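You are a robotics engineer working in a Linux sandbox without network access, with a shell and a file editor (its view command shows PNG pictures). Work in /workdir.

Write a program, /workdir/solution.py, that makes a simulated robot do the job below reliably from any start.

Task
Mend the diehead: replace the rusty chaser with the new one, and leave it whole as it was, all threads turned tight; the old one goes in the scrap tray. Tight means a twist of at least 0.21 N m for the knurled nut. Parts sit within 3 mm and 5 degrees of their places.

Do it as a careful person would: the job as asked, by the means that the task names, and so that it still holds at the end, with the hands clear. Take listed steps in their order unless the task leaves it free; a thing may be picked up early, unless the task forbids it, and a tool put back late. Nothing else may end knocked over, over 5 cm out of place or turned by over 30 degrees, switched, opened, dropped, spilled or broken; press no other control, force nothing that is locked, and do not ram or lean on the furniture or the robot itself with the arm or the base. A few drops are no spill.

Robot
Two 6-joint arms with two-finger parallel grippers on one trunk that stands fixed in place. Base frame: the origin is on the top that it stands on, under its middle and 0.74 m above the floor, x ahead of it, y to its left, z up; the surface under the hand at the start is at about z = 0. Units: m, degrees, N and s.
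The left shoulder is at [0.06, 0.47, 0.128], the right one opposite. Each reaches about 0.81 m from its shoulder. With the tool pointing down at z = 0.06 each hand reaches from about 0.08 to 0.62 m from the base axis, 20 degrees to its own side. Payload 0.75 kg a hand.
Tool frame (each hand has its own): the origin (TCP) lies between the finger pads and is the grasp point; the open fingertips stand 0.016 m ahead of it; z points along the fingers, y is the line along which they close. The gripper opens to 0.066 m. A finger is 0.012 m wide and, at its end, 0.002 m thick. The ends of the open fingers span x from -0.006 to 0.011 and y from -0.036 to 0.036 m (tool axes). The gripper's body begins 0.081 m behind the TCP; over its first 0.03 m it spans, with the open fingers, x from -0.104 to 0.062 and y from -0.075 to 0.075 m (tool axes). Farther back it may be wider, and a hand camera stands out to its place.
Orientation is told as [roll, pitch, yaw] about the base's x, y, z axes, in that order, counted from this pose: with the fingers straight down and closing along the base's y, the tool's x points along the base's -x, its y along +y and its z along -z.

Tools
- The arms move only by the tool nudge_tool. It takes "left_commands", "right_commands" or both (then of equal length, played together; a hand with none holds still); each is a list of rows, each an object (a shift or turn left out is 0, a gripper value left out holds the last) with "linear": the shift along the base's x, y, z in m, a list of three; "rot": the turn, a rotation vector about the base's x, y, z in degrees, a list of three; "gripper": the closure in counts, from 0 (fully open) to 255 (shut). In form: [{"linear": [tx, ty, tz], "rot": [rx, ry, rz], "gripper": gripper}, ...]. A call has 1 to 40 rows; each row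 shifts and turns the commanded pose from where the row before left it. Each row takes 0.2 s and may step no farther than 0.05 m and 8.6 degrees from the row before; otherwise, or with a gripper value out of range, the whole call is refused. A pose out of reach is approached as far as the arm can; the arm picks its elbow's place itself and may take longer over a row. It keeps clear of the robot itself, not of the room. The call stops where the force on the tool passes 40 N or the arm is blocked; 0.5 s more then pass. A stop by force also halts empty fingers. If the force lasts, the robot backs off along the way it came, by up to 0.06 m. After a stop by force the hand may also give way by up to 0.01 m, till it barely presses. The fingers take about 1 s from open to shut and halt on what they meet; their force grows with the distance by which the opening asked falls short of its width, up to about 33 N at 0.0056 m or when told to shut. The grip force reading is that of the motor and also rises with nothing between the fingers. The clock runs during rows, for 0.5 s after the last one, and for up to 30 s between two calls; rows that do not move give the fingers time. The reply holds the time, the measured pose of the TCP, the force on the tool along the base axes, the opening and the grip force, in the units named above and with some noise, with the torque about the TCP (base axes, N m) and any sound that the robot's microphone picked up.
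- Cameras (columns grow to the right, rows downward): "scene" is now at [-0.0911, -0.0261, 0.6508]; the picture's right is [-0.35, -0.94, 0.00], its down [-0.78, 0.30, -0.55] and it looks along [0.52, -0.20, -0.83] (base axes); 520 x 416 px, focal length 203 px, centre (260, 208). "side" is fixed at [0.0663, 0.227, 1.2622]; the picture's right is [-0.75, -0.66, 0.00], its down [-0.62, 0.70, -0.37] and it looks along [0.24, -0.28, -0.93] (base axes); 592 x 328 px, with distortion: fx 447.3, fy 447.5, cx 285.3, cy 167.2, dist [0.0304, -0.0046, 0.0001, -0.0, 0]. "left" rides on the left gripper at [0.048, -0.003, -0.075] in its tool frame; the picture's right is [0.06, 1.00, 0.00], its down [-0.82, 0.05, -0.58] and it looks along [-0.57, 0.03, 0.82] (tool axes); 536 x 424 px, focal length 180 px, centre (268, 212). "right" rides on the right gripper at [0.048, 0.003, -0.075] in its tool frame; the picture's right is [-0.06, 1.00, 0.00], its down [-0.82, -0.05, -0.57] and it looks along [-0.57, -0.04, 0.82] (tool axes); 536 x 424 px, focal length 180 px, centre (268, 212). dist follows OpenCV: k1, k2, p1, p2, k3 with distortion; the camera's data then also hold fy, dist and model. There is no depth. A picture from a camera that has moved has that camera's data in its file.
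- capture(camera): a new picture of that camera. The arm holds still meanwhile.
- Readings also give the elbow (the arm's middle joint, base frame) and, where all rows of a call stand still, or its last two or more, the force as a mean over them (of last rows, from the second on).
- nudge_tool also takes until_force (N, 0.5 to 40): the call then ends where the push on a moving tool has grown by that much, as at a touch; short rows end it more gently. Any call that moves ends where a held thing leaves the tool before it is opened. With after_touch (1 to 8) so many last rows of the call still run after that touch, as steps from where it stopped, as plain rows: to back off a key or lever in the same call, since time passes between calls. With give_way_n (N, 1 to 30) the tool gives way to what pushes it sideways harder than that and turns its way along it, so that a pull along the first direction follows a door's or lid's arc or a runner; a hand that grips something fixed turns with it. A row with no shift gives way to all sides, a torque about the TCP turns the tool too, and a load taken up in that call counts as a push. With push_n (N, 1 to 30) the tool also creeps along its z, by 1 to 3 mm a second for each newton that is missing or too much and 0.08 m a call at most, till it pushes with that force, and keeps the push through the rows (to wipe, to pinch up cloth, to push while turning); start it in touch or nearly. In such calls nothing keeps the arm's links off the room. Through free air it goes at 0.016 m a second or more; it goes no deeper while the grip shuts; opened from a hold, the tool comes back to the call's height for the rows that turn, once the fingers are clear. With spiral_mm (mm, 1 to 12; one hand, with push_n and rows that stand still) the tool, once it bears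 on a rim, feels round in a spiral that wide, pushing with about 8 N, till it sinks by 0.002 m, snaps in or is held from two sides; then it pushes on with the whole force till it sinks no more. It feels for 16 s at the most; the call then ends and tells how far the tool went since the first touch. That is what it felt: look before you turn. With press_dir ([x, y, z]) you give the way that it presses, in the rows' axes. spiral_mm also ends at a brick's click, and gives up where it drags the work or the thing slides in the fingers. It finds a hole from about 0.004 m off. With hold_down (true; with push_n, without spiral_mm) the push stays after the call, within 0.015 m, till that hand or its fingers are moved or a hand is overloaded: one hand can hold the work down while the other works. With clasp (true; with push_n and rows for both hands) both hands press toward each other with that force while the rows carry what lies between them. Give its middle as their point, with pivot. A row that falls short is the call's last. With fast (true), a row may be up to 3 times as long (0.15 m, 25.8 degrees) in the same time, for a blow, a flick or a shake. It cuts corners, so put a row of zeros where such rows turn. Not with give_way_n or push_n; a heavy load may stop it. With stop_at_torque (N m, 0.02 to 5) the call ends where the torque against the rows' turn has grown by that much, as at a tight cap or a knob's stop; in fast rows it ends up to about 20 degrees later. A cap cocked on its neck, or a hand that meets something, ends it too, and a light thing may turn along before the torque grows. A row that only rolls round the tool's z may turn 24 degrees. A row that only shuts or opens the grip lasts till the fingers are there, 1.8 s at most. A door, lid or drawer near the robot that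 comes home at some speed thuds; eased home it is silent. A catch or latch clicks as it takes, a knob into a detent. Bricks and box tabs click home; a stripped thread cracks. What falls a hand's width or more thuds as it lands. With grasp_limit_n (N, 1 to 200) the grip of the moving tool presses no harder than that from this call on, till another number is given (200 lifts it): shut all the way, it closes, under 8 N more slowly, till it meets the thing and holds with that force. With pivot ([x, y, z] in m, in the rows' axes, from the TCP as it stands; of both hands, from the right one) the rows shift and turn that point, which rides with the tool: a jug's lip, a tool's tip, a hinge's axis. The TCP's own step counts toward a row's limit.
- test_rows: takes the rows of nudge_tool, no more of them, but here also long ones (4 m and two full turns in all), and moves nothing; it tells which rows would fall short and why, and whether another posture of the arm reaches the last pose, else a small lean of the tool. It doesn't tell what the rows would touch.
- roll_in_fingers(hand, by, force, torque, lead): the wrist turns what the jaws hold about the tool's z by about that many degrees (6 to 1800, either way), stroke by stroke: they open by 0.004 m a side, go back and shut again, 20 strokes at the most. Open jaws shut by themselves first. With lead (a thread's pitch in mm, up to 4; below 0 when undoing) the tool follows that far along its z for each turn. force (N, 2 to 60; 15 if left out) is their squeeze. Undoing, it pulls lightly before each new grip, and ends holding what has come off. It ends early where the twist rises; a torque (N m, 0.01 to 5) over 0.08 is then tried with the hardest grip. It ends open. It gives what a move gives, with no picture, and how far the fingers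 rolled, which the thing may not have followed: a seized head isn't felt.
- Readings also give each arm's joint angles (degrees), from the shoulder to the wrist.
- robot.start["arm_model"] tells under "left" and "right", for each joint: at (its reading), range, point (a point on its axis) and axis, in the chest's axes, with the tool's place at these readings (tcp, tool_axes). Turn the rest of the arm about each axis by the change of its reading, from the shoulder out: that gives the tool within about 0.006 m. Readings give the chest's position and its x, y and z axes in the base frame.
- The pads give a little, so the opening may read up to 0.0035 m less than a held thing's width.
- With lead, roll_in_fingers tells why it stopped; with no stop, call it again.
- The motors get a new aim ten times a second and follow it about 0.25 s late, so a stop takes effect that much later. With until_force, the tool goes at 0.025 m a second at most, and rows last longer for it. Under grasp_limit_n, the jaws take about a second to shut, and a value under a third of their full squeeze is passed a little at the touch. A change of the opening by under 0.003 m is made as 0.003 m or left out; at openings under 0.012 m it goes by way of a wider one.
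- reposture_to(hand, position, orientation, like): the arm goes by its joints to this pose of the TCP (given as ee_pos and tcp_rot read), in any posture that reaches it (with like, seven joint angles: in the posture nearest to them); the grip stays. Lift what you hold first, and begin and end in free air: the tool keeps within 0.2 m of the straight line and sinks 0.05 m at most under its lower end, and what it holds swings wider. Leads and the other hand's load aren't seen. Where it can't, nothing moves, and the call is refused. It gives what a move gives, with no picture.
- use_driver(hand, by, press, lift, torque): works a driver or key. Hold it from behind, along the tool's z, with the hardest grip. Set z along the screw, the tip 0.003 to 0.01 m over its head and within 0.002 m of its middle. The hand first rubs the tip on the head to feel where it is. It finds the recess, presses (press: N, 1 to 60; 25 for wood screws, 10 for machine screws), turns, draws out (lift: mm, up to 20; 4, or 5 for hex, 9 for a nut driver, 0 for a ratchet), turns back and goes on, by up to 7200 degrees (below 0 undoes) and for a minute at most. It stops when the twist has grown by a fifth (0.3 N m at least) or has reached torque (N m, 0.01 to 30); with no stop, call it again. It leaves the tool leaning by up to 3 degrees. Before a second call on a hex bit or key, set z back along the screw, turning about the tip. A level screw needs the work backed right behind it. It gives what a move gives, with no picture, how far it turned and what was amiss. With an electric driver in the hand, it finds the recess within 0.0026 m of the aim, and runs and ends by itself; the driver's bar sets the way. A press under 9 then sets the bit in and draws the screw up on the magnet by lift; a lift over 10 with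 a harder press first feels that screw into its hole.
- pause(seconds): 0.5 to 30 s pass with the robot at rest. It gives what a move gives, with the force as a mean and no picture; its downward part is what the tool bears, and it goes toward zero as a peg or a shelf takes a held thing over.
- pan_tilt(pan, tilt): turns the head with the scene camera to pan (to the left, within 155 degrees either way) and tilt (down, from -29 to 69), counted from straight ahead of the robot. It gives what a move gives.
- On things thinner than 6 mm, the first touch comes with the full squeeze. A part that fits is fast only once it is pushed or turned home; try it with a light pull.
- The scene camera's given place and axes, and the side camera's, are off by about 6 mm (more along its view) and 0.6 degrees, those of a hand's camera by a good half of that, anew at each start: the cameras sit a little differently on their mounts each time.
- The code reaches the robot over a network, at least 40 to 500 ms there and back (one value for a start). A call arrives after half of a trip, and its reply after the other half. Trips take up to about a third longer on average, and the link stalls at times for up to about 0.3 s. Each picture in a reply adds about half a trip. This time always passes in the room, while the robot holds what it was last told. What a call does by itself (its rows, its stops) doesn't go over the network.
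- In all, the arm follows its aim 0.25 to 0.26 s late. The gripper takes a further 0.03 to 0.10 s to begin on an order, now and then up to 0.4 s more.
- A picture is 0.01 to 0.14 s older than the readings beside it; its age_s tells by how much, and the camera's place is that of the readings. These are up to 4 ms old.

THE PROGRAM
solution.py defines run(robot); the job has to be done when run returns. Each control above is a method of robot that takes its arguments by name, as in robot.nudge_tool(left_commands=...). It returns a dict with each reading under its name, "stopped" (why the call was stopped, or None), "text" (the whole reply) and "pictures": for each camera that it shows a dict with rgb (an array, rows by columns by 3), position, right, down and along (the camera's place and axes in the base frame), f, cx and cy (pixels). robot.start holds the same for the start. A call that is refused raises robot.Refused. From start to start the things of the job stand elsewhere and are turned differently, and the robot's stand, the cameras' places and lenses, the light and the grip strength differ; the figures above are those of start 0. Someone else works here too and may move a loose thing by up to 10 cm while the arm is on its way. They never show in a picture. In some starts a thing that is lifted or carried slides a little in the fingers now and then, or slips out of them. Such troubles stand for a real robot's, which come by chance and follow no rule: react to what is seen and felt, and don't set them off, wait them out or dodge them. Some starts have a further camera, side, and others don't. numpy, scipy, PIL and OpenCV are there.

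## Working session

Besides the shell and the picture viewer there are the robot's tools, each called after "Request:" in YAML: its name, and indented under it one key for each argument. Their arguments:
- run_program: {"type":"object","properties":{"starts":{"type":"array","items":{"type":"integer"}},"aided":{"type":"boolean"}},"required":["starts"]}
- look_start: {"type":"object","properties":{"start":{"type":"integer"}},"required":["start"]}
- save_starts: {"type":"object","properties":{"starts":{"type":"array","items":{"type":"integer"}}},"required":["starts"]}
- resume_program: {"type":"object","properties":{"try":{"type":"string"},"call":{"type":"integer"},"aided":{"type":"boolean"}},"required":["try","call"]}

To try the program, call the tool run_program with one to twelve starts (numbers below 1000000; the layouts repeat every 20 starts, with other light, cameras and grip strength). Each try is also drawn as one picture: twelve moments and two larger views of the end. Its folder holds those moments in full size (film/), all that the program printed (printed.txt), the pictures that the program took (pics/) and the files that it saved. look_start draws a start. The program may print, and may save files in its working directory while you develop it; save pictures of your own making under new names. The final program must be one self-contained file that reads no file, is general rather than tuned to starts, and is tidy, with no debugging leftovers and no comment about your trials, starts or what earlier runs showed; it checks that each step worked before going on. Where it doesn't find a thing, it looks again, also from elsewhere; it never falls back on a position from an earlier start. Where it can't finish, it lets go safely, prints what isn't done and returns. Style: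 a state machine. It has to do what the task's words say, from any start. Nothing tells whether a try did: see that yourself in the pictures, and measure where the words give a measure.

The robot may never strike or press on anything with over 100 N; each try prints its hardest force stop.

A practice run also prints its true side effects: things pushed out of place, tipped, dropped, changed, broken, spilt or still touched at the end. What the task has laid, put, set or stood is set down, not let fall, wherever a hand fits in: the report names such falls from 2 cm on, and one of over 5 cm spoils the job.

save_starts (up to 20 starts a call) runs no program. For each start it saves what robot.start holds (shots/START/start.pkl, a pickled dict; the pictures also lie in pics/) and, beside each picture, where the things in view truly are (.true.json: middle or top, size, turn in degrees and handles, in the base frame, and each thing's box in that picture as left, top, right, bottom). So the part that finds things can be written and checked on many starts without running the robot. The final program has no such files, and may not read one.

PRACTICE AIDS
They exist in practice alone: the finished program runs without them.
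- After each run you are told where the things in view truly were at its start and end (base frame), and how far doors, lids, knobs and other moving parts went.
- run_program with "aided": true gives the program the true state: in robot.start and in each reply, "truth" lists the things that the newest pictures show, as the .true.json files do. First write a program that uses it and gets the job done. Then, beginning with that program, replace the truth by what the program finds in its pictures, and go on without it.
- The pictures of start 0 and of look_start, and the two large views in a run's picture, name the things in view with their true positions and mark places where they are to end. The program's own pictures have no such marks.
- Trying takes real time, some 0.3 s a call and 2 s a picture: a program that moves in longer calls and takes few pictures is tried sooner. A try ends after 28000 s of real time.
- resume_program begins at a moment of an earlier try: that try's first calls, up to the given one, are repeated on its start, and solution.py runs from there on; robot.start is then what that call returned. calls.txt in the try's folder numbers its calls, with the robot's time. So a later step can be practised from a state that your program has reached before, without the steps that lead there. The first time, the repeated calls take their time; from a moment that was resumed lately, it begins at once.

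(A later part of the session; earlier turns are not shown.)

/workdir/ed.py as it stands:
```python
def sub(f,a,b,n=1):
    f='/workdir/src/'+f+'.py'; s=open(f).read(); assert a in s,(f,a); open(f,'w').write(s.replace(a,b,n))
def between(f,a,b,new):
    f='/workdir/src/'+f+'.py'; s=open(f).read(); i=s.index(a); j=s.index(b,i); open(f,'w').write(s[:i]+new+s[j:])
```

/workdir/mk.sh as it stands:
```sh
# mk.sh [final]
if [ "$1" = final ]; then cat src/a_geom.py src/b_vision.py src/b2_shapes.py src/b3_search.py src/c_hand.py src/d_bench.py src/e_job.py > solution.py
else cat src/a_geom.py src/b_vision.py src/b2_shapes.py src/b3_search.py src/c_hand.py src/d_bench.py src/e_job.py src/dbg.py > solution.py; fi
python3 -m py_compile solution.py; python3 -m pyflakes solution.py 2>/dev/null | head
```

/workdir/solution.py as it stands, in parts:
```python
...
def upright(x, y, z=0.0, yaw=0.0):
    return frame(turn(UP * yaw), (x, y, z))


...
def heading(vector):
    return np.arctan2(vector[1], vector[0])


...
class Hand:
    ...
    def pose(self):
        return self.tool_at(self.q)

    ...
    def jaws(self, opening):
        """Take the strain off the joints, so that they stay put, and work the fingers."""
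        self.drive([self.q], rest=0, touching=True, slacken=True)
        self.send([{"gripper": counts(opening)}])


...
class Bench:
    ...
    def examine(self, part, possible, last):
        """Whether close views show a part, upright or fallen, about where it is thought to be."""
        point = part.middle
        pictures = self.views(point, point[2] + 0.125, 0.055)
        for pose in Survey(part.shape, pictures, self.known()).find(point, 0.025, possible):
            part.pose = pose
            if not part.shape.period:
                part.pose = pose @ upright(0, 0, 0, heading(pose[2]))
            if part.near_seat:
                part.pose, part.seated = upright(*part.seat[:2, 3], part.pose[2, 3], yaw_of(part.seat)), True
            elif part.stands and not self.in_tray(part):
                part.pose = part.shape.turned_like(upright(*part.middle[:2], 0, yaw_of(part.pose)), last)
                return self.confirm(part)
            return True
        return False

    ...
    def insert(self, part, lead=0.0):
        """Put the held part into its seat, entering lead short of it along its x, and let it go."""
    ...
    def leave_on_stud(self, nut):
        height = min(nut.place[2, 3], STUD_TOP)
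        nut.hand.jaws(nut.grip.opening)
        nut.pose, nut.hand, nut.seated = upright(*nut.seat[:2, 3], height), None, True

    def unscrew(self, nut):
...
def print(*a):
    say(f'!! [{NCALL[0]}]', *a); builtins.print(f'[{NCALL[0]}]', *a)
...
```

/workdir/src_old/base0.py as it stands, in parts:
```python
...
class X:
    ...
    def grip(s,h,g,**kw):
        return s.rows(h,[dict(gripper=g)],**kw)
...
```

```bash
cd /workdir && sh mk.sh final && awk 'length>120{print FILENAME": "FNR": "length}' solution.py; wc solution.py; grep -n "open(\|pickle\|truth\|import" solution.py; python3 -m pyflakes solution.py 2>&1 | head -3; cp solution.py solution_038.py; rm -rf src_v4; cp -r src src_v4; md5sum solution.py
```

```text
 1851 10768 92514 solution.py
8:from collections import Counter
9:from contextlib import suppress
10:from itertools import product
12:import cv2
13:import numpy as np
14:from scipy.spatial.transform import Rotation
python3.13: No module named pyflakes
762875960784185728eaa9bca620af51  solution.py
```

Request:
run_program:
  starts: [300,301,302,303,304,305]

```text
start 300: the program ran to its end; ended at 1288 s after 608 calls; force stops 0; side effects: none; picture: runs/038_start300/film.png
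truly, at the start (base frame, m): chaser middle [0.381, -0.091, 0.045], turned -45.0 degrees; chaser middle [0.381, -0.043, 0.045], turned 45.0 degrees; new chaser middle [0.265, -0.078, 0.015], turned -21.0 degrees; die head cover middle [0.357, -0.067, 0.07], turned -90.0 degrees; pipe guide middle [0.357, -0.067, 0.077], turned -90.0 degrees; knurled nut middle [0.357, -0.022, 0.086], turned -90.0 degrees; knurled nut middle [0.357, -0.112, 0.086], turned -90.0 degrees; scrap tray top [0.405, -0.219, 0.004], turned 15.0 degrees; stop rod middle [0.424, 0.15, 0.059], turned -90.0 degrees; planet pin middle [0.25, 0.135, 0.036], turned -90.0 degrees; taper shank middle [0.337, 0.19, 0.047], turned -90.0 degrees; planet pin middle [0.25, 0.182, 0.036], turned -90.0 degrees; sun gear spindle middle [0.424, 0.23, 0.058], turned -90.0 degrees; planet pin middle [0.25, 0.229, 0.036], turned -90.0 degrees; scrap tray middle [0.405, -0.219, 0.015], turned 15.0 degrees; blue banded die middle [0.27, -0.36, 0.011], turned -90.0 degrees
truly, at the end (base frame, m): chaser middle [0.381, -0.091, 0.045], turned -45.0 degrees; new chaser middle [0.333, -0.043, 0.045], turned 135.0 degrees; die head cover middle [0.357, -0.067, 0.07], turned -90.0 degrees; pipe guide middle [0.357, -0.067, 0.077], turned -90.0 degrees; knurled nut middle [0.357, -0.022, 0.086], turned 109.0 degrees; knurled nut middle [0.357, -0.112, 0.086], turned -111.0 degrees; rusty chaser middle [0.406, -0.217, 0.019], turned 14.0 degrees; scrap tray top [0.405, -0.219, 0.004], turned 15.0 degrees; red ringed tap middle [0.272, -0.444, 0.054], turned -90.0 degrees; blue ringed tap middle [0.337, -0.444, 0.064], turned -90.0 degrees; flanged bush middle [0.25, 0.396, 0.021], turned -90.0 degrees; thrust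 collar middle [0.25, 0.338, 0.016], turned -90.0 degrees; rod buffer middle [0.25, 0.282, 0.023], turned -90.0 degrees; blue banded die middle [0.27, -0.36, 0.011], turned -90.0 degrees; planet pin middle [0.25, 0.229, 0.036], turned -90.0 degrees; planet gear middle [0.252, 0.46, 0.023], turned -68.0 degrees
Done: the new chaser is in, the die head is whole and the rusty chaser is in the scrap tray.

start 301: the program ran to its end; ended at 1281 s after 674 calls; force stops 0; side effects: none; picture: runs/038_start301/film.png
truly, at the start (base frame, m): chaser middle [0.381, -0.041, 0.045], turned -45.0 degrees; chaser middle [0.381, 0.007, 0.045], turned 45.0 degrees; new chaser middle [0.414, 0.11, 0.015], turned -137.0 degrees; die head cover middle [0.357, -0.017, 0.07], turned -90.0 degrees; pipe guide middle [0.357, -0.017, 0.077], turned -90.0 degrees; knurled nut middle [0.357, 0.028, 0.086], turned -90.0 degrees; knurled nut middle [0.357, -0.062, 0.086], turned -90.0 degrees; scrap tray top [0.269, -0.188, 0.004], turned -77.0 degrees; stop rod middle [0.424, 0.2, 0.059], turned -90.0 degrees; planet pin middle [0.25, 0.185, 0.036], turned -90.0 degrees; taper shank middle [0.337, 0.24, 0.047], turned -90.0 degrees; planet pin middle [0.25, 0.232, 0.036], turned -90.0 degrees; scrap tray middle [0.269, -0.188, 0.015], turned -77.0 degrees; sun gear spindle middle [0.424, 0.28, 0.058], turned -90.0 degrees; planet pin middle [0.25, 0.279, 0.036], turned -90.0 degrees; red banded die middle [0.344, -0.31, 0.007], turned -90.0 degrees
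truly, at the end (base frame, m): chaser middle [0.381, -0.041, 0.045], turned -45.0 degrees; new chaser middle [0.333, 0.007, 0.045], turned 135.0 degrees; die head cover middle [0.357, -0.016, 0.07], turned -90.0 degrees; pipe guide middle [0.357, -0.017, 0.077], turned -91.0 degrees; knurled nut middle [0.357, 0.028, 0.086], turned 120.0 degrees; knurled nut middle [0.357, -0.062, 0.086], turned 93.0 degrees; rusty chaser middle [0.27, -0.187, 0.019], turned 103.0 degrees; scrap tray top [0.269, -0.188, 0.004], turned -77.0 degrees; red ringed tap middle [0.272, -0.394, 0.054], turned -90.0 degrees; blue ringed tap middle [0.337, -0.394, 0.064], turned -90.0 degrees; rod buffer middle [0.25, 0.332, 0.023], turned -90.0 degrees; planet pin middle [0.25, 0.279, 0.036], turned -90.0 degrees; thrust collar middle [0.25, 0.388, 0.016], turned -90.0 degrees; flanged bush middle [0.25, 0.446, 0.021], turned -90.0 degrees; blue banded die middle [0.27, -0.31, 0.011], turned -90.0 degrees; planet pin middle [0.25, 0.232, 0.036], turned -90.0 degrees
Done: the new chaser is in, the die head is whole and the rusty chaser is in the scrap tray.

start 302: the program ran to its end; ended at 1653 s after 757 calls; force stops 0; side effects: none; picture: runs/038_start302/film.png
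truly, at the start (base frame, m): chaser middle [0.381, -0.041, 0.045], turned -45.0 degrees; chaser middle [0.381, 0.007, 0.045], turned 45.0 degrees; new chaser middle [0.212, 0.079, 0.015], turned 116.0 degrees; die head cover middle [0.357, -0.017, 0.07], turned -90.0 degrees; pipe guide middle [0.357, -0.017, 0.077], turned -90.0 degrees; knurled nut middle [0.357, 0.028, 0.086], turned -90.0 degrees; knurled nut middle [0.357, -0.062, 0.086], turned -90.0 degrees; scrap tray top [0.393, -0.191, 0.004], turned -98.0 degrees; stop rod middle [0.424, 0.2, 0.059], turned -90.0 degrees; planet pin middle [0.25, 0.185, 0.036], turned -90.0 degrees; taper shank middle [0.337, 0.24, 0.047], turned -90.0 degrees; scrap tray middle [0.393, -0.191, 0.015], turned -98.0 degrees; blue ringed tap middle [0.337, -0.394, 0.064], turned -90.0 degrees; planet pin middle [0.25, 0.232, 0.036], turned -90.0 degrees; red banded die middle [0.344, -0.31, 0.007], turned -90.0 degrees; green banded die middle [0.419, -0.31, 0.009], turned -90.0 degrees
truly, at the end (base frame, m): chaser middle [0.381, -0.041, 0.045], turned -45.0 degrees; chaser middle [0.381, 0.007, 0.045], turned 45.0 degrees; new chaser middle [0.333, 0.007, 0.045], turned 135.0 degrees; die head cover middle [0.357, -0.017, 0.07], turned -90.0 degrees; pipe guide middle [0.357, -0.017, 0.077], turned -90.0 degrees; knurled nut middle [0.357, 0.028, 0.086], turned -163.0 degrees; knurled nut middle [0.357, -0.062, 0.086], turned 96.0 degrees; rusty chaser middle [0.393, -0.19, 0.019], turned 82.0 degrees; scrap tray top [0.393, -0.191, 0.004], turned -98.0 degrees; red ringed tap middle [0.272, -0.394, 0.054], turned -90.0 degrees; blue ringed tap middle [0.337, -0.394, 0.064], turned -90.0 degrees; rod buffer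 middle [0.25, 0.332, 0.023], turned -90.0 degrees; planet pin middle [0.25, 0.279, 0.036], turned -90.0 degrees; thrust collar middle [0.25, 0.388, 0.016], turned -90.0 degrees; flanged bush middle [0.25, 0.446, 0.021], turned -90.0 degrees; blue banded die middle [0.27, -0.31, 0.011], turned -90.0 degrees
remove_nuts: the left hand was stopped: stopped in row 10 (left hand): the held thing left the tool; the commanded pose is now the measured one
Done: the new chaser is in, the die head is whole and the rusty chaser is in the scrap tray.

start 303: the program ran to its end; ended at 1370 s after 657 calls; force stops 0; side effects: none; picture: runs/038_start303/film.png
truly, at the start (base frame, m): chaser middle [0.331, 0.059, 0.045], turned -45.0 degrees; chaser middle [0.331, 0.107, 0.045], turned 45.0 degrees; new chaser middle [0.17, 0.069, 0.015], turned 163.0 degrees; die head cover middle [0.307, 0.083, 0.07], turned -90.0 degrees; pipe guide middle [0.307, 0.083, 0.077], turned -90.0 degrees; knurled nut middle [0.307, 0.128, 0.086], turned -90.0 degrees; knurled nut middle [0.307, 0.038, 0.086], turned -90.0 degrees; rusty chaser middle [0.283, 0.107, 0.045], turned 135.0 degrees; scrap tray top [0.371, -0.099, 0.004], turned -98.0 degrees; scrap tray middle [0.371, -0.099, 0.015], turned -98.0 degrees; green banded die middle [0.369, -0.21, 0.009], turned -90.0 degrees; red banded die middle [0.294, -0.21, 0.007], turned -90.0 degrees; stop rod middle [0.374, 0.3, 0.059], turned -90.0 degrees; yellow banded die middle [0.444, -0.21, 0.006], turned -90.0 degrees; blue ringed tap middle [0.287, -0.294, 0.064], turned -90.0 degrees; green ringed tap middle [0.417, -0.294, 0.061], turned -90.0 degrees
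truly, at the end (base frame, m): chaser middle [0.331, 0.059, 0.045], turned -45.0 degrees; chaser middle [0.331, 0.107, 0.045], turned 45.0 degrees; new chaser middle [0.283, 0.107, 0.045], turned 135.0 degrees; die head cover middle [0.307, 0.083, 0.07], turned -90.0 degrees; pipe guide middle [0.307, 0.083, 0.077], turned -90.0 degrees; knurled nut middle [0.307, 0.128, 0.086], turned -178.0 degrees; knurled nut middle [0.307, 0.038, 0.086], turned 169.0 degrees; rusty chaser middle [0.372, -0.098, 0.019], turned 82.0 degrees; scrap tray top [0.371, -0.099, 0.004], turned -98.0 degrees; blue ringed tap middle [0.287, -0.294, 0.064], turned -90.0 degrees; red ringed tap middle [0.222, -0.294, 0.054], turned -90.0 degrees; taper shank middle [0.287, 0.34, 0.047], turned -90.0 degrees; planet pin middle [0.2, 0.379, 0.036], turned -90.0 degrees; planet pin middle [0.2, 0.332, 0.036], turned -90.0 degrees; planet pin middle [0.2, 0.285, 0.036], turned -90.0 degrees; stop rod middle [0.374, 0.3, 0.059], turned -90.0 degrees
fit_guide: the left hand was stopped: stopped in row 6 (left hand): the held thing left the tool; the commanded pose is now the measured one
Done: the new chaser is in, the die head is whole and the rusty chaser is in the scrap tray.

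start 304: the program ran to its end; ended at 1310 s after 690 calls; force stops 0; side effects: none; picture: runs/038_start304/film.png
truly, at the start (base frame, m): chaser middle [0.381, 0.057, 0.045], turned 45.0 degrees; new chaser middle [0.47, 0.111, 0.015], turned -10.0 degrees; die head cover middle [0.357, 0.033, 0.07], turned -90.0 degrees; pipe guide middle [0.357, 0.033, 0.077], turned -90.0 degrees; knurled nut middle [0.357, 0.078, 0.086], turned -90.0 degrees; knurled nut middle [0.357, -0.012, 0.086], turned -90.0 degrees; scrap tray top [0.226, -0.126, 0.004], turned -65.0 degrees; planet pin middle [0.25, 0.235, 0.036], turned -90.0 degrees; stop rod middle [0.424, 0.25, 0.059], turned -90.0 degrees; taper shank middle [0.337, 0.29, 0.047], turned -90.0 degrees; planet pin middle [0.25, 0.282, 0.036], turned -90.0 degrees; scrap tray middle [0.226, -0.126, 0.015], turned -65.0 degrees; planet pin middle [0.25, 0.329, 0.036], turned -90.0 degrees; sun gear spindle middle [0.424, 0.33, 0.058], turned -90.0 degrees; red banded die middle [0.345, -0.26, 0.007], turned -90.0 degrees; blue banded die middle [0.27, -0.26, 0.011], turned -90.0 degrees
truly, at the end (base frame, m): chaser middle [0.381, 0.009, 0.045], turned -45.0 degrees; chaser middle [0.381, 0.057, 0.045], turned 45.0 degrees; new chaser middle [0.333, 0.057, 0.045], turned 135.0 degrees; die head cover middle [0.357, 0.033, 0.07], turned -90.0 degrees; pipe guide middle [0.357, 0.033, 0.077], turned -90.0 degrees; knurled nut middle [0.357, 0.078, 0.086], turned 177.0 degrees; knurled nut middle [0.357, -0.012, 0.086], turned 91.0 degrees; rusty chaser middle [0.227, -0.124, 0.019], turned 116.0 degrees; scrap tray top [0.226, -0.126, 0.004], turned -65.0 degrees; red ringed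 tap middle [0.272, -0.344, 0.054], turned -90.0 degrees; blue ringed tap middle [0.337, -0.344, 0.064], turned -90.0 degrees; planet pin middle [0.25, 0.329, 0.036], turned -90.0 degrees; rod buffer middle [0.25, 0.382, 0.023], turned -90.0 degrees; planet pin middle [0.25, 0.282, 0.036], turned -90.0 degrees; taper shank middle [0.337, 0.29, 0.047], turned -90.0 degrees; thrust collar middle [0.25, 0.438, 0.016], turned -90.0 degrees
Done: the new chaser is in, the die head is whole and the rusty chaser is in the scrap tray.

start 305: the program ran to its end; ended at 1352 s after 695 calls; force stops 0; side effects: none; picture: runs/038_start305/film.png
truly, at the start (base frame, m): chaser middle [0.331, 0.009, 0.045], turned -45.0 degrees; chaser middle [0.331, 0.057, 0.045], turned 45.0 degrees; new chaser middle [0.202, 0.105, 0.015], turned -168.0 degrees; chaser middle [0.283, 0.009, 0.045], turned -135.0 degrees; die head cover middle [0.307, 0.033, 0.07], turned -90.0 degrees; pipe guide middle [0.307, 0.033, 0.077], turned -90.0 degrees; knurled nut middle [0.307, 0.078, 0.086], turned -90.0 degrees; knurled nut middle [0.307, -0.012, 0.086], turned -90.0 degrees; rusty chaser middle [0.283, 0.057, 0.045], turned 135.0 degrees; scrap tray top [0.318, -0.148, 0.004], turned -92.0 degrees; stop rod middle [0.374, 0.25, 0.059], turned -90.0 degrees; scrap tray middle [0.318, -0.148, 0.015], turned -92.0 degrees; taper shank middle [0.287, 0.29, 0.047], turned -90.0 degrees; planet pin middle [0.2, 0.235, 0.036], turned -90.0 degrees; sun gear spindle middle [0.374, 0.33, 0.058], turned -90.0 degrees; planet pin middle [0.2, 0.282, 0.036], turned -90.0 degrees
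truly, at the end (base frame, m): chaser middle [0.331, 0.009, 0.045], turned -45.0 degrees; chaser middle [0.331, 0.057, 0.045], turned 45.0 degrees; new chaser middle [0.283, 0.058, 0.045], turned 135.0 degrees; die head cover middle [0.307, 0.033, 0.07], turned -90.0 degrees; pipe guide middle [0.307, 0.033, 0.077], turned -90.0 degrees; knurled nut middle [0.307, 0.078, 0.086], turned 178.0 degrees; knurled nut middle [0.307, -0.012, 0.086], turned -15.0 degrees; rusty chaser middle [0.32, -0.148, 0.019], turned 88.0 degrees; scrap tray top [0.318, -0.148, 0.004], turned -92.0 degrees; blue ringed tap middle [0.287, -0.344, 0.064], turned -90.0 degrees; red ringed tap middle [0.222, -0.344, 0.054], turned -90.0 degrees; planet pin middle [0.2, 0.329, 0.036], turned -90.0 degrees; yellow ringed tap middle [0.352, -0.344, 0.049], turned -90.0 degrees; taper shank middle [0.287, 0.29, 0.047], turned -90.0 degrees; rod buffer middle [0.2, 0.382, 0.023], turned -90.0 degrees; planet pin middle [0.2, 0.282, 0.036], turned -90.0 degrees
fit_cover: the left hand was stopped: stopped in row 4 (left hand): the held thing left the tool; the commanded pose is now the measured one
Done: the new chaser is in, the die head is whole and the rusty chaser is in the scrap tray.
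```

View /workdir/runs/038_start302/film.png

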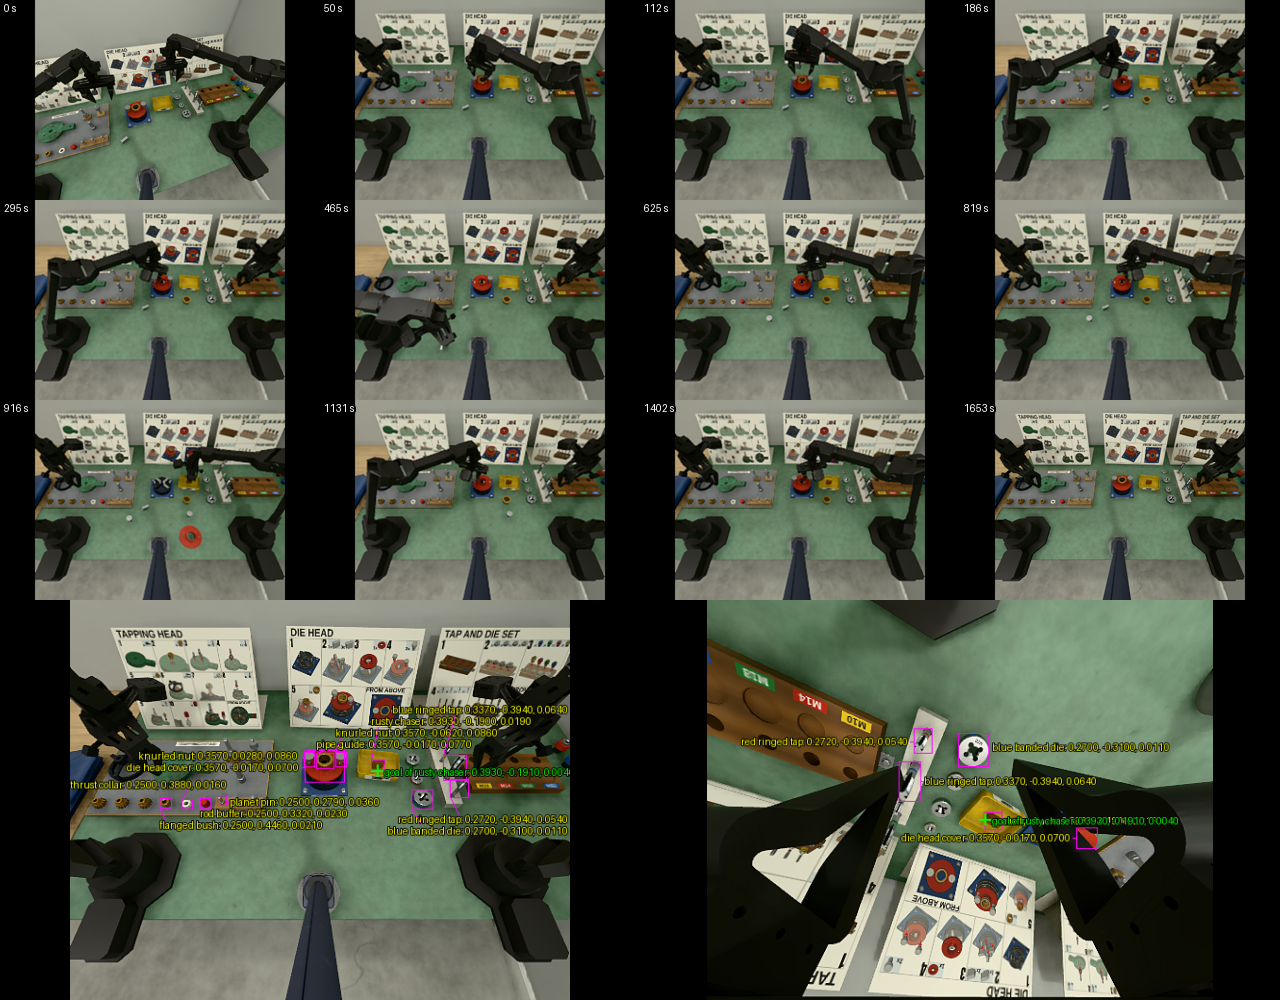

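```bash
cd /workdir; cat runs/038_start302/printed.txt; tail -3 runs/038_start302/calls.txt; du -sh runs; df -h /workdir | tail -1
```

```text
remove_nuts: the left hand was stopped: stopped in row 10 (left hand): the held thing left the tool; the commanded pose is now the measured one
Done: the new chaser is in, the die head is whole and the rusty chaser is in the scrap tray.
755 1647.9 s capture
756 1648.8 s capture
757 1652.6 s nudge_tool
3.5G	runs
/dev/vda        252G  5.0G   77G   7% /
```

```bash
cd /workdir && cat > /tmp/e.py <<'E'
import sys; sys.path.insert(0,'/workdir')
from ed import *
sub('d_bench','''            part.pose = pose
            if not part.shape.period:
                part.pose = pose @ upright(0, 0, 0, heading(pose[2]))
''','''            spin = np.pi * (pose[:3, 0] @ last[:3, 0] < 0) if part.shape.period else heading(pose[2])
            part.pose = pose @ upright(0, 0, 0, spin)
''')
sub('d_bench','''            hand.jaws(nut.grip.opening)
            if tight:
''','''            twist = hand.twist
            hand.jaws(nut.grip.opening)
            if tight:
                print(f"The {nut.name} is tight at {twist:.2f} N m.")
''')
E
python3 /tmp/e.py; sh mk.sh final; awk 'length>120{print FNR": "length}' solution.py; cp solution.py solution_039.py; md5sum solution.py
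```

```text
e501068b8d2aceca6958e9addf908d37  solution.py
```

Request:
run_program:
  starts: [306,307,308,309,310,311,312]

```text
start 306: the program ran to its end; ended at 1396 s after 618 calls; force stops 0; side effects: none; picture: runs/039_start306/film.png
truly, at the start (base frame, m): chaser middle [0.331, 0.009, 0.045], turned -45.0 degrees; chaser middle [0.331, 0.057, 0.045], turned 45.0 degrees; new chaser middle [0.344, -0.1, 0.015], turned -173.0 degrees; chaser middle [0.283, 0.009, 0.045], turned -135.0 degrees; die head cover middle [0.307, 0.033, 0.07], turned -90.0 degrees; pipe guide middle [0.307, 0.033, 0.077], turned -90.0 degrees; knurled nut middle [0.307, 0.078, 0.086], turned -90.0 degrees; knurled nut middle [0.307, -0.012, 0.086], turned -90.0 degrees; scrap tray top [0.214, -0.12, 0.004], turned -107.0 degrees; stop rod middle [0.374, 0.25, 0.059], turned -90.0 degrees; scrap tray middle [0.214, -0.12, 0.015], turned -107.0 degrees; blue ringed tap middle [0.287, -0.344, 0.064], turned -90.0 degrees; red banded die middle [0.294, -0.26, 0.007], turned -90.0 degrees; green banded die middle [0.369, -0.26, 0.009], turned -90.0 degrees; blue banded die middle [0.22, -0.26, 0.011], turned -90.0 degrees; yellow ringed tap middle [0.352, -0.344, 0.049], turned -90.0 degrees
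truly, at the end (base frame, m): chaser middle [0.331, 0.009, 0.045], turned -45.0 degrees; new chaser middle [0.283, 0.057, 0.045], turned 135.0 degrees; die head cover middle [0.307, 0.033, 0.07], turned -90.0 degrees; pipe guide middle [0.307, 0.032, 0.077], turned -89.0 degrees; knurled nut middle [0.307, 0.078, 0.086], turned 174.0 degrees; knurled nut middle [0.307, -0.012, 0.086], turned 119.0 degrees; rusty chaser middle [0.216, -0.119, 0.019], turned 163.0 degrees; scrap tray top [0.214, -0.12, 0.004], turned -107.0 degrees; blue ringed tap middle [0.287, -0.344, 0.064], turned -90.0 degrees; red ringed tap middle [0.222, -0.344, 0.054], turned -90.0 degrees; planet pin middle [0.2, 0.329, 0.036], turned -90.0 degrees; taper shank middle [0.287, 0.29, 0.047], turned -90.0 degrees; yellow ringed tap middle [0.352, -0.344, 0.049], turned -90.0 degrees; rod buffer middle [0.2, 0.382, 0.023], turned -90.0 degrees; sun gear spindle middle [0.374, 0.33, 0.058], turned -90.0 degrees; planet pin middle [0.2, 0.282, 0.036], turned -90.0 degrees
The left nut is tight at 0.46 N m.
The right nut is tight at 0.46 N m.
Done: the new chaser is in, the die head is whole and the rusty chaser is in the scrap tray.

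start 307: the program ran to its end; ended at 1606 s after 690 calls; force stops 0; side effects: none; picture: runs/039_start307/film.png
truly, at the start (base frame, m): chaser middle [0.381, 0.009, 0.045], turned -45.0 degrees; chaser middle [0.381, 0.057, 0.045], turned 45.0 degrees; new chaser middle [0.253, 0.143, 0.015], turned -32.0 degrees; die head cover middle [0.357, 0.033, 0.07], turned -90.0 degrees; pipe guide middle [0.357, 0.033, 0.077], turned -90.0 degrees; knurled nut middle [0.357, 0.078, 0.086], turned -90.0 degrees; knurled nut middle [0.357, -0.012, 0.086], turned -90.0 degrees; scrap tray top [0.229, -0.139, 0.004], turned -81.0 degrees; stop rod middle [0.424, 0.25, 0.059], turned -90.0 degrees; planet pin middle [0.25, 0.235, 0.036], turned -90.0 degrees; taper shank middle [0.337, 0.29, 0.047], turned -90.0 degrees; planet pin middle [0.25, 0.282, 0.036], turned -90.0 degrees; scrap tray middle [0.229, -0.139, 0.015], turned -81.0 degrees; planet pin middle [0.25, 0.329, 0.036], turned -90.0 degrees; sun gear spindle middle [0.424, 0.33, 0.058], turned -90.0 degrees; red banded die middle [0.345, -0.26, 0.007], turned -90.0 degrees
truly, at the end (base frame, m): chaser middle [0.381, 0.009, 0.045], turned -45.0 degrees; new chaser middle [0.333, 0.058, 0.045], turned 135.0 degrees; die head cover middle [0.357, 0.033, 0.07], turned -90.0 degrees; pipe guide middle [0.358, 0.033, 0.077], turned -86.0 degrees; knurled nut middle [0.357, 0.078, 0.086], turned 178.0 degrees; knurled nut middle [0.357, -0.012, 0.086], turned 118.0 degrees; rusty chaser middle [0.232, -0.142, 0.019], turned 98.0 degrees; scrap tray top [0.229, -0.139, 0.004], turned -81.0 degrees; red ringed tap middle [0.272, -0.344, 0.054], turned -90.0 degrees; blue ringed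 tap middle [0.337, -0.344, 0.064], turned -90.0 degrees; planet pin middle [0.25, 0.329, 0.036], turned -90.0 degrees; planet pin middle [0.25, 0.282, 0.036], turned -90.0 degrees; rod buffer middle [0.25, 0.382, 0.023], turned -90.0 degrees; taper shank middle [0.337, 0.29, 0.047], turned -90.0 degrees; planet pin middle [0.25, 0.235, 0.036], turned -90.0 degrees; thrust collar middle [0.25, 0.438, 0.016], turned -90.0 degrees
The left nut is tight at 0.48 N m.
The right nut is tight at 0.43 N m.
Done: the new chaser is in, the die head is whole and the rusty chaser is in the scrap tray.

start 308: the program ran to its end; ended at 1355 s after 675 calls; force stops 0; side effects: none; picture: runs/039_start308/film.png
truly, at the start (base frame, m): chaser middle [0.331, 0.009, 0.045], turned -45.0 degrees; chaser middle [0.331, 0.057, 0.045], turned 45.0 degrees; new chaser middle [0.335, 0.115, 0.015], turned -10.0 degrees; chaser middle [0.283, 0.009, 0.045], turned -135.0 degrees; die head cover middle [0.307, 0.033, 0.07], turned -90.0 degrees; pipe guide middle [0.307, 0.033, 0.077], turned -90.0 degrees; knurled nut middle [0.307, 0.078, 0.086], turned -90.0 degrees; knurled nut middle [0.307, -0.012, 0.086], turned -90.0 degrees; rusty chaser middle [0.283, 0.057, 0.045], turned 135.0 degrees; scrap tray top [0.365, -0.126, 0.004], turned 15.0 degrees; stop rod middle [0.374, 0.25, 0.059], turned -90.0 degrees; taper shank middle [0.287, 0.29, 0.047], turned -90.0 degrees; scrap tray middle [0.365, -0.126, 0.015], turned 15.0 degrees; planet pin middle [0.2, 0.235, 0.036], turned -90.0 degrees; sun gear spindle middle [0.374, 0.33, 0.058], turned -90.0 degrees; planet pin middle [0.2, 0.282, 0.036], turned -90.0 degrees
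truly, at the end (base frame, m): chaser middle [0.331, 0.009, 0.045], turned -45.0 degrees; chaser middle [0.331, 0.057, 0.045], turned 45.0 degrees; new chaser middle [0.283, 0.057, 0.045], turned 135.0 degrees; die head cover middle [0.307, 0.033, 0.07], turned -90.0 degrees; pipe guide middle [0.307, 0.033, 0.077], turned -90.0 degrees; knurled nut middle [0.307, 0.078, 0.086], turned 173.0 degrees; knurled nut middle [0.307, -0.012, 0.086], turned -13.0 degrees; rusty chaser middle [0.364, -0.125, 0.019], turned 15.0 degrees; scrap tray top [0.365, -0.126, 0.004], turned 15.0 degrees; blue ringed tap middle [0.287, -0.344, 0.064], turned -90.0 degrees; red ringed tap middle [0.222, -0.344, 0.054], turned -90.0 degrees; planet pin middle [0.2, 0.329, 0.036], turned -90.0 degrees; taper shank middle [0.287, 0.29, 0.047], turned -90.0 degrees; rod buffer middle [0.2, 0.382, 0.023], turned -90.0 degrees; yellow ringed tap middle [0.352, -0.344, 0.049], turned -90.0 degrees; planet pin middle [0.2, 0.282, 0.036], turned -90.0 degrees
fit_cover: the cover isn't where it was
The left nut is tight at 0.45 N m.
The right nut is tight at 0.42 N m.
Done: the new chaser is in, the die head is whole and the rusty chaser is in the scrap tray.

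start 309: the program ran to its end; ended at 1694 s after 786 calls; force stops 0; side effects: none; picture: runs/039_start309/film.png
truly, at the start (base frame, m): chaser middle [0.331, 0.009, 0.045], turned -45.0 degrees; chaser middle [0.331, 0.057, 0.045], turned 45.0 degrees; new chaser middle [0.366, 0.172, 0.015], turned -129.0 degrees; die head cover middle [0.307, 0.033, 0.07], turned -90.0 degrees; pipe guide middle [0.307, 0.033, 0.077], turned -90.0 degrees; knurled nut middle [0.307, 0.078, 0.086], turned -90.0 degrees; knurled nut middle [0.307, -0.012, 0.086], turned -90.0 degrees; rusty chaser middle [0.283, 0.057, 0.045], turned 135.0 degrees; scrap tray top [0.3, -0.125, 0.004], turned -88.0 degrees; scrap tray middle [0.3, -0.125, 0.015], turned -88.0 degrees; stop rod middle [0.374, 0.25, 0.059], turned -90.0 degrees; taper shank middle [0.287, 0.29, 0.047], turned -90.0 degrees; planet pin middle [0.2, 0.235, 0.036], turned -90.0 degrees; die head leaflet middle [0.581, -0.013, 0.133], turned -93.0 degrees; sun gear spindle middle [0.374, 0.33, 0.058], turned -90.0 degrees; planet pin middle [0.2, 0.282, 0.036], turned -90.0 degrees
truly, at the end (base frame, m): chaser middle [0.331, 0.009, 0.045], turned -45.0 degrees; new chaser middle [0.283, 0.057, 0.045], turned 135.0 degrees; die head cover middle [0.307, 0.033, 0.07], turned -90.0 degrees; pipe guide middle [0.307, 0.033, 0.077], turned 29.0 degrees; knurled nut middle [0.307, 0.078, 0.086], turned 174.0 degrees; knurled nut middle [0.307, -0.012, 0.086], turned 109.0 degrees; rusty chaser middle [0.3, -0.125, 0.019], turned -177.0 degrees; scrap tray top [0.3, -0.125, 0.004], turned -88.0 degrees; blue ringed tap middle [0.287, -0.344, 0.064], turned -90.0 degrees; red ringed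 tap middle [0.222, -0.344, 0.054], turned -90.0 degrees; planet pin middle [0.2, 0.329, 0.036], turned -90.0 degrees; yellow ringed tap middle [0.352, -0.344, 0.049], turned -90.0 degrees; planet pin middle [0.2, 0.282, 0.036], turned -90.0 degrees; taper shank middle [0.287, 0.29, 0.047], turned -90.0 degrees; rod buffer middle [0.2, 0.382, 0.023], turned -90.0 degrees; green ringed tap middle [0.417, -0.344, 0.061], turned -90.0 degrees
remove_guide: the left hand was stopped: stopped in row 8 (left hand): the held thing left the tool; the commanded pose is now the measured one
scrap_rusty_chaser: the right hand was stopped: stopped in row 8 (right hand): the held thing left the tool; the commanded pose is now the measured one
The left nut is tight at 0.43 N m.
The right nut is tight at 0.45 N m.
Done: the new chaser is in, the die head is whole and the rusty chaser is in the scrap tray.

start 310: the program ran to its end; ended at 1764 s after 824 calls; force stops 2, the hardest at 50 N; side effects: none; picture: runs/039_start310/film.png
truly, at the start (base frame, m): chaser middle [0.331, 0.009, 0.045], turned -45.0 degrees; chaser middle [0.331, 0.057, 0.045], turned 45.0 degrees; new chaser middle [0.424, 0.14, 0.015], turned 45.0 degrees; chaser middle [0.283, 0.009, 0.045], turned -135.0 degrees; die head cover middle [0.307, 0.033, 0.07], turned -90.0 degrees; pipe guide middle [0.307, 0.033, 0.077], turned -90.0 degrees; knurled nut middle [0.307, 0.078, 0.086], turned -90.0 degrees; knurled nut middle [0.307, -0.012, 0.086], turned -90.0 degrees; rusty chaser middle [0.283, 0.057, 0.045], turned 135.0 degrees; scrap tray top [0.329, -0.146, 0.004], turned -96.0 degrees; stop rod middle [0.374, 0.25, 0.059], turned -90.0 degrees; taper shank middle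 [0.287, 0.29, 0.047], turned -90.0 degrees; sun gear spindle middle [0.374, 0.33, 0.058], turned -90.0 degrees; scrap tray middle [0.329, -0.146, 0.015], turned -96.0 degrees; planet pin middle [0.2, 0.235, 0.036], turned -90.0 degrees; planet pin middle [0.2, 0.282, 0.036], turned -90.0 degrees
truly, at the end (base frame, m): chaser middle [0.331, 0.009, 0.045], turned -45.0 degrees; new chaser middle [0.283, 0.057, 0.045], turned 135.0 degrees; die head cover middle [0.307, 0.033, 0.07], turned -90.0 degrees; pipe guide middle [0.307, 0.032, 0.077], turned -90.0 degrees; knurled nut middle [0.307, 0.078, 0.086], turned -94.0 degrees; knurled nut middle [0.307, -0.012, 0.086], turned -14.0 degrees; rusty chaser middle [0.329, -0.141, 0.019], turned 84.0 degrees; scrap tray top [0.329, -0.146, 0.004], turned -96.0 degrees; blue ringed tap middle [0.287, -0.344, 0.064], turned -90.0 degrees; red ringed tap middle [0.222, -0.344, 0.054], turned -90.0 degrees; taper shank middle [0.287, 0.29, 0.047], turned -90.0 degrees; planet pin middle [0.2, 0.329, 0.036], turned -90.0 degrees; yellow ringed tap middle [0.352, -0.344, 0.049], turned -90.0 degrees; rod buffer middle [0.2, 0.382, 0.023], turned -90.0 degrees; planet pin middle [0.2, 0.282, 0.036], turned -90.0 degrees; sun gear spindle middle [0.374, 0.33, 0.058], turned -90.0 degrees
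fit_nuts: the left hand was stopped: stopped in row 6 (left hand): the force on the tool passed its limit at 50 N (the readings are from after the stop); the commanded pose is now the measured one
The left nut is tight at 0.42 N m.
The right nut is tight at 0.46 N m.
Done: the new chaser is in, the die head is whole and the rusty chaser is in the scrap tray.

start 311: the program ran to its end; ended at 1854 s after 866 calls; force stops 0; side effects: none; picture: runs/039_start311/film.png
truly, at the start (base frame, m): chaser middle [0.331, 0.009, 0.045], turned -45.0 degrees; chaser middle [0.331, 0.057, 0.045], turned 45.0 degrees; new chaser middle [0.189, 0.129, 0.015], turned 34.0 degrees; die head cover middle [0.307, 0.033, 0.07], turned -90.0 degrees; pipe guide middle [0.307, 0.033, 0.077], turned -90.0 degrees; knurled nut middle [0.307, 0.078, 0.086], turned -90.0 degrees; knurled nut middle [0.307, -0.012, 0.086], turned -90.0 degrees; rusty chaser middle [0.283, 0.057, 0.045], turned 135.0 degrees; scrap tray top [0.361, -0.146, 0.004], turned -89.0 degrees; stop rod middle [0.374, 0.25, 0.059], turned -90.0 degrees; scrap tray middle [0.361, -0.146, 0.015], turned -89.0 degrees; taper shank middle [0.287, 0.29, 0.047], turned -90.0 degrees; planet pin middle [0.2, 0.235, 0.036], turned -90.0 degrees; planet pin middle [0.2, 0.282, 0.036], turned -90.0 degrees; sun gear spindle middle [0.374, 0.33, 0.058], turned -90.0 degrees; green banded die middle [0.369, -0.26, 0.009], turned -90.0 degrees
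truly, at the end (base frame, m): chaser middle [0.331, 0.009, 0.045], turned -45.0 degrees; new chaser middle [0.283, 0.057, 0.045], turned 135.0 degrees; die head cover middle [0.307, 0.033, 0.07], turned -90.0 degrees; pipe guide middle [0.307, 0.033, 0.077], turned -78.0 degrees; knurled nut middle [0.307, 0.078, 0.086], turned 175.0 degrees; knurled nut middle [0.307, -0.012, 0.086], turned -18.0 degrees; rusty chaser middle [0.363, -0.146, 0.019], turned 91.0 degrees; scrap tray top [0.361, -0.146, 0.004], turned -89.0 degrees; blue ringed tap middle [0.287, -0.344, 0.064], turned -90.0 degrees; red ringed tap middle [0.222, -0.344, 0.054], turned -90.0 degrees; planet pin middle [0.2, 0.329, 0.036], turned -90.0 degrees; taper shank middle [0.287, 0.29, 0.047], turned -90.0 degrees; yellow ringed tap middle [0.352, -0.344, 0.049], turned -90.0 degrees; rod buffer middle [0.2, 0.382, 0.023], turned -90.0 degrees; planet pin middle [0.2, 0.282, 0.036], turned -90.0 degrees; sun gear spindle middle [0.374, 0.33, 0.058], turned -90.0 degrees
remove_cover: the left hand was stopped: stopped in row 5 (left hand): the held thing left the tool; the commanded pose is now the measured one
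remove_cover: the fingers didn't close on the cover
remove_cover: the left hand was stopped: stopped in row 21 (left hand): the held thing left the tool; the commanded pose is now the measured one
The left nut is tight at 0.44 N m.
The right nut is tight at 0.45 N m.
fit_guide: the pipe guide isn't where it was
fit_guide: the left hand was stopped: stopped in row 15 (left hand): the held thing left the tool; the commanded pose is now the measured one
Done: the new chaser is in, the die head is whole and the rusty chaser is in the scrap tray.

start 312: the program ran to its end; ended at 1824 s after 768 calls; force stops 0; side effects: none; picture: runs/039_start312/film.png
truly, at the start (base frame, m): chaser middle [0.381, -0.041, 0.045], turned -45.0 degrees; new chaser middle [0.219, 0.0, 0.015], turned -55.0 degrees; die head cover middle [0.357, -0.017, 0.07], turned -90.0 degrees; pipe guide middle [0.357, -0.017, 0.077], turned -90.0 degrees; knurled nut middle [0.357, 0.028, 0.086], turned -90.0 degrees; knurled nut middle [0.357, -0.062, 0.086], turned -90.0 degrees; scrap tray top [0.408, -0.18, 0.004], turned -82.0 degrees; stop rod middle [0.424, 0.2, 0.059], turned -90.0 degrees; taper shank middle [0.337, 0.24, 0.047], turned -90.0 degrees; planet pin middle [0.25, 0.185, 0.036], turned -90.0 degrees; planet pin middle [0.25, 0.232, 0.036], turned -90.0 degrees; sun gear spindle middle [0.424, 0.28, 0.058], turned -90.0 degrees; planet pin middle [0.25, 0.279, 0.036], turned -90.0 degrees; rod buffer middle [0.25, 0.332, 0.023], turned -90.0 degrees; scrap tray middle [0.408, -0.18, 0.015], turned -82.0 degrees; blue banded die middle [0.27, -0.31, 0.011], turned -90.0 degrees
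truly, at the end (base frame, m): chaser middle [0.381, -0.041, 0.045], turned -45.0 degrees; new chaser middle [0.333, 0.008, 0.045], turned 135.0 degrees; die head cover middle [0.357, -0.017, 0.07], turned -90.0 degrees; pipe guide middle [0.357, -0.017, 0.077], turned -90.0 degrees; knurled nut middle [0.357, 0.028, 0.086], turned 115.0 degrees; knurled nut middle [0.357, -0.062, 0.086], turned -106.0 degrees; rusty chaser middle [0.408, -0.179, 0.019], turned 98.0 degrees; scrap tray top [0.408, -0.18, 0.004], turned -82.0 degrees; red ringed tap middle [0.272, -0.394, 0.054], turned -90.0 degrees; blue ringed tap middle [0.337, -0.394, 0.064], turned -90.0 degrees; rod buffer middle [0.25, 0.332, 0.023], turned -90.0 degrees; thrust collar middle [0.25, 0.388, 0.016], turned -90.0 degrees; flanged bush middle [0.25, 0.446, 0.021], turned -90.0 degrees; blue banded die middle [0.27, -0.31, 0.011], turned -90.0 degrees; planet pin middle [0.25, 0.232, 0.036], turned -90.0 degrees; yellow ringed tap middle [0.402, -0.394, 0.049], turned -90.0 degrees
fit_new_chaser: the new chaser doesn't go all the way down
The left nut is tight at 0.47 N m.
fit_nuts: the right nut isn't where it was
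The right nut is tight at 0.45 N m.
Done: the new chaser is in, the die head is whole and the rusty chaser is in the scrap tray.
```

```bash
cd /workdir && sh mk.sh && grep -n -i "stop" runs/039_start310/calls.txt | cut -c1-200 | head -20
```

```text
(no output)
```

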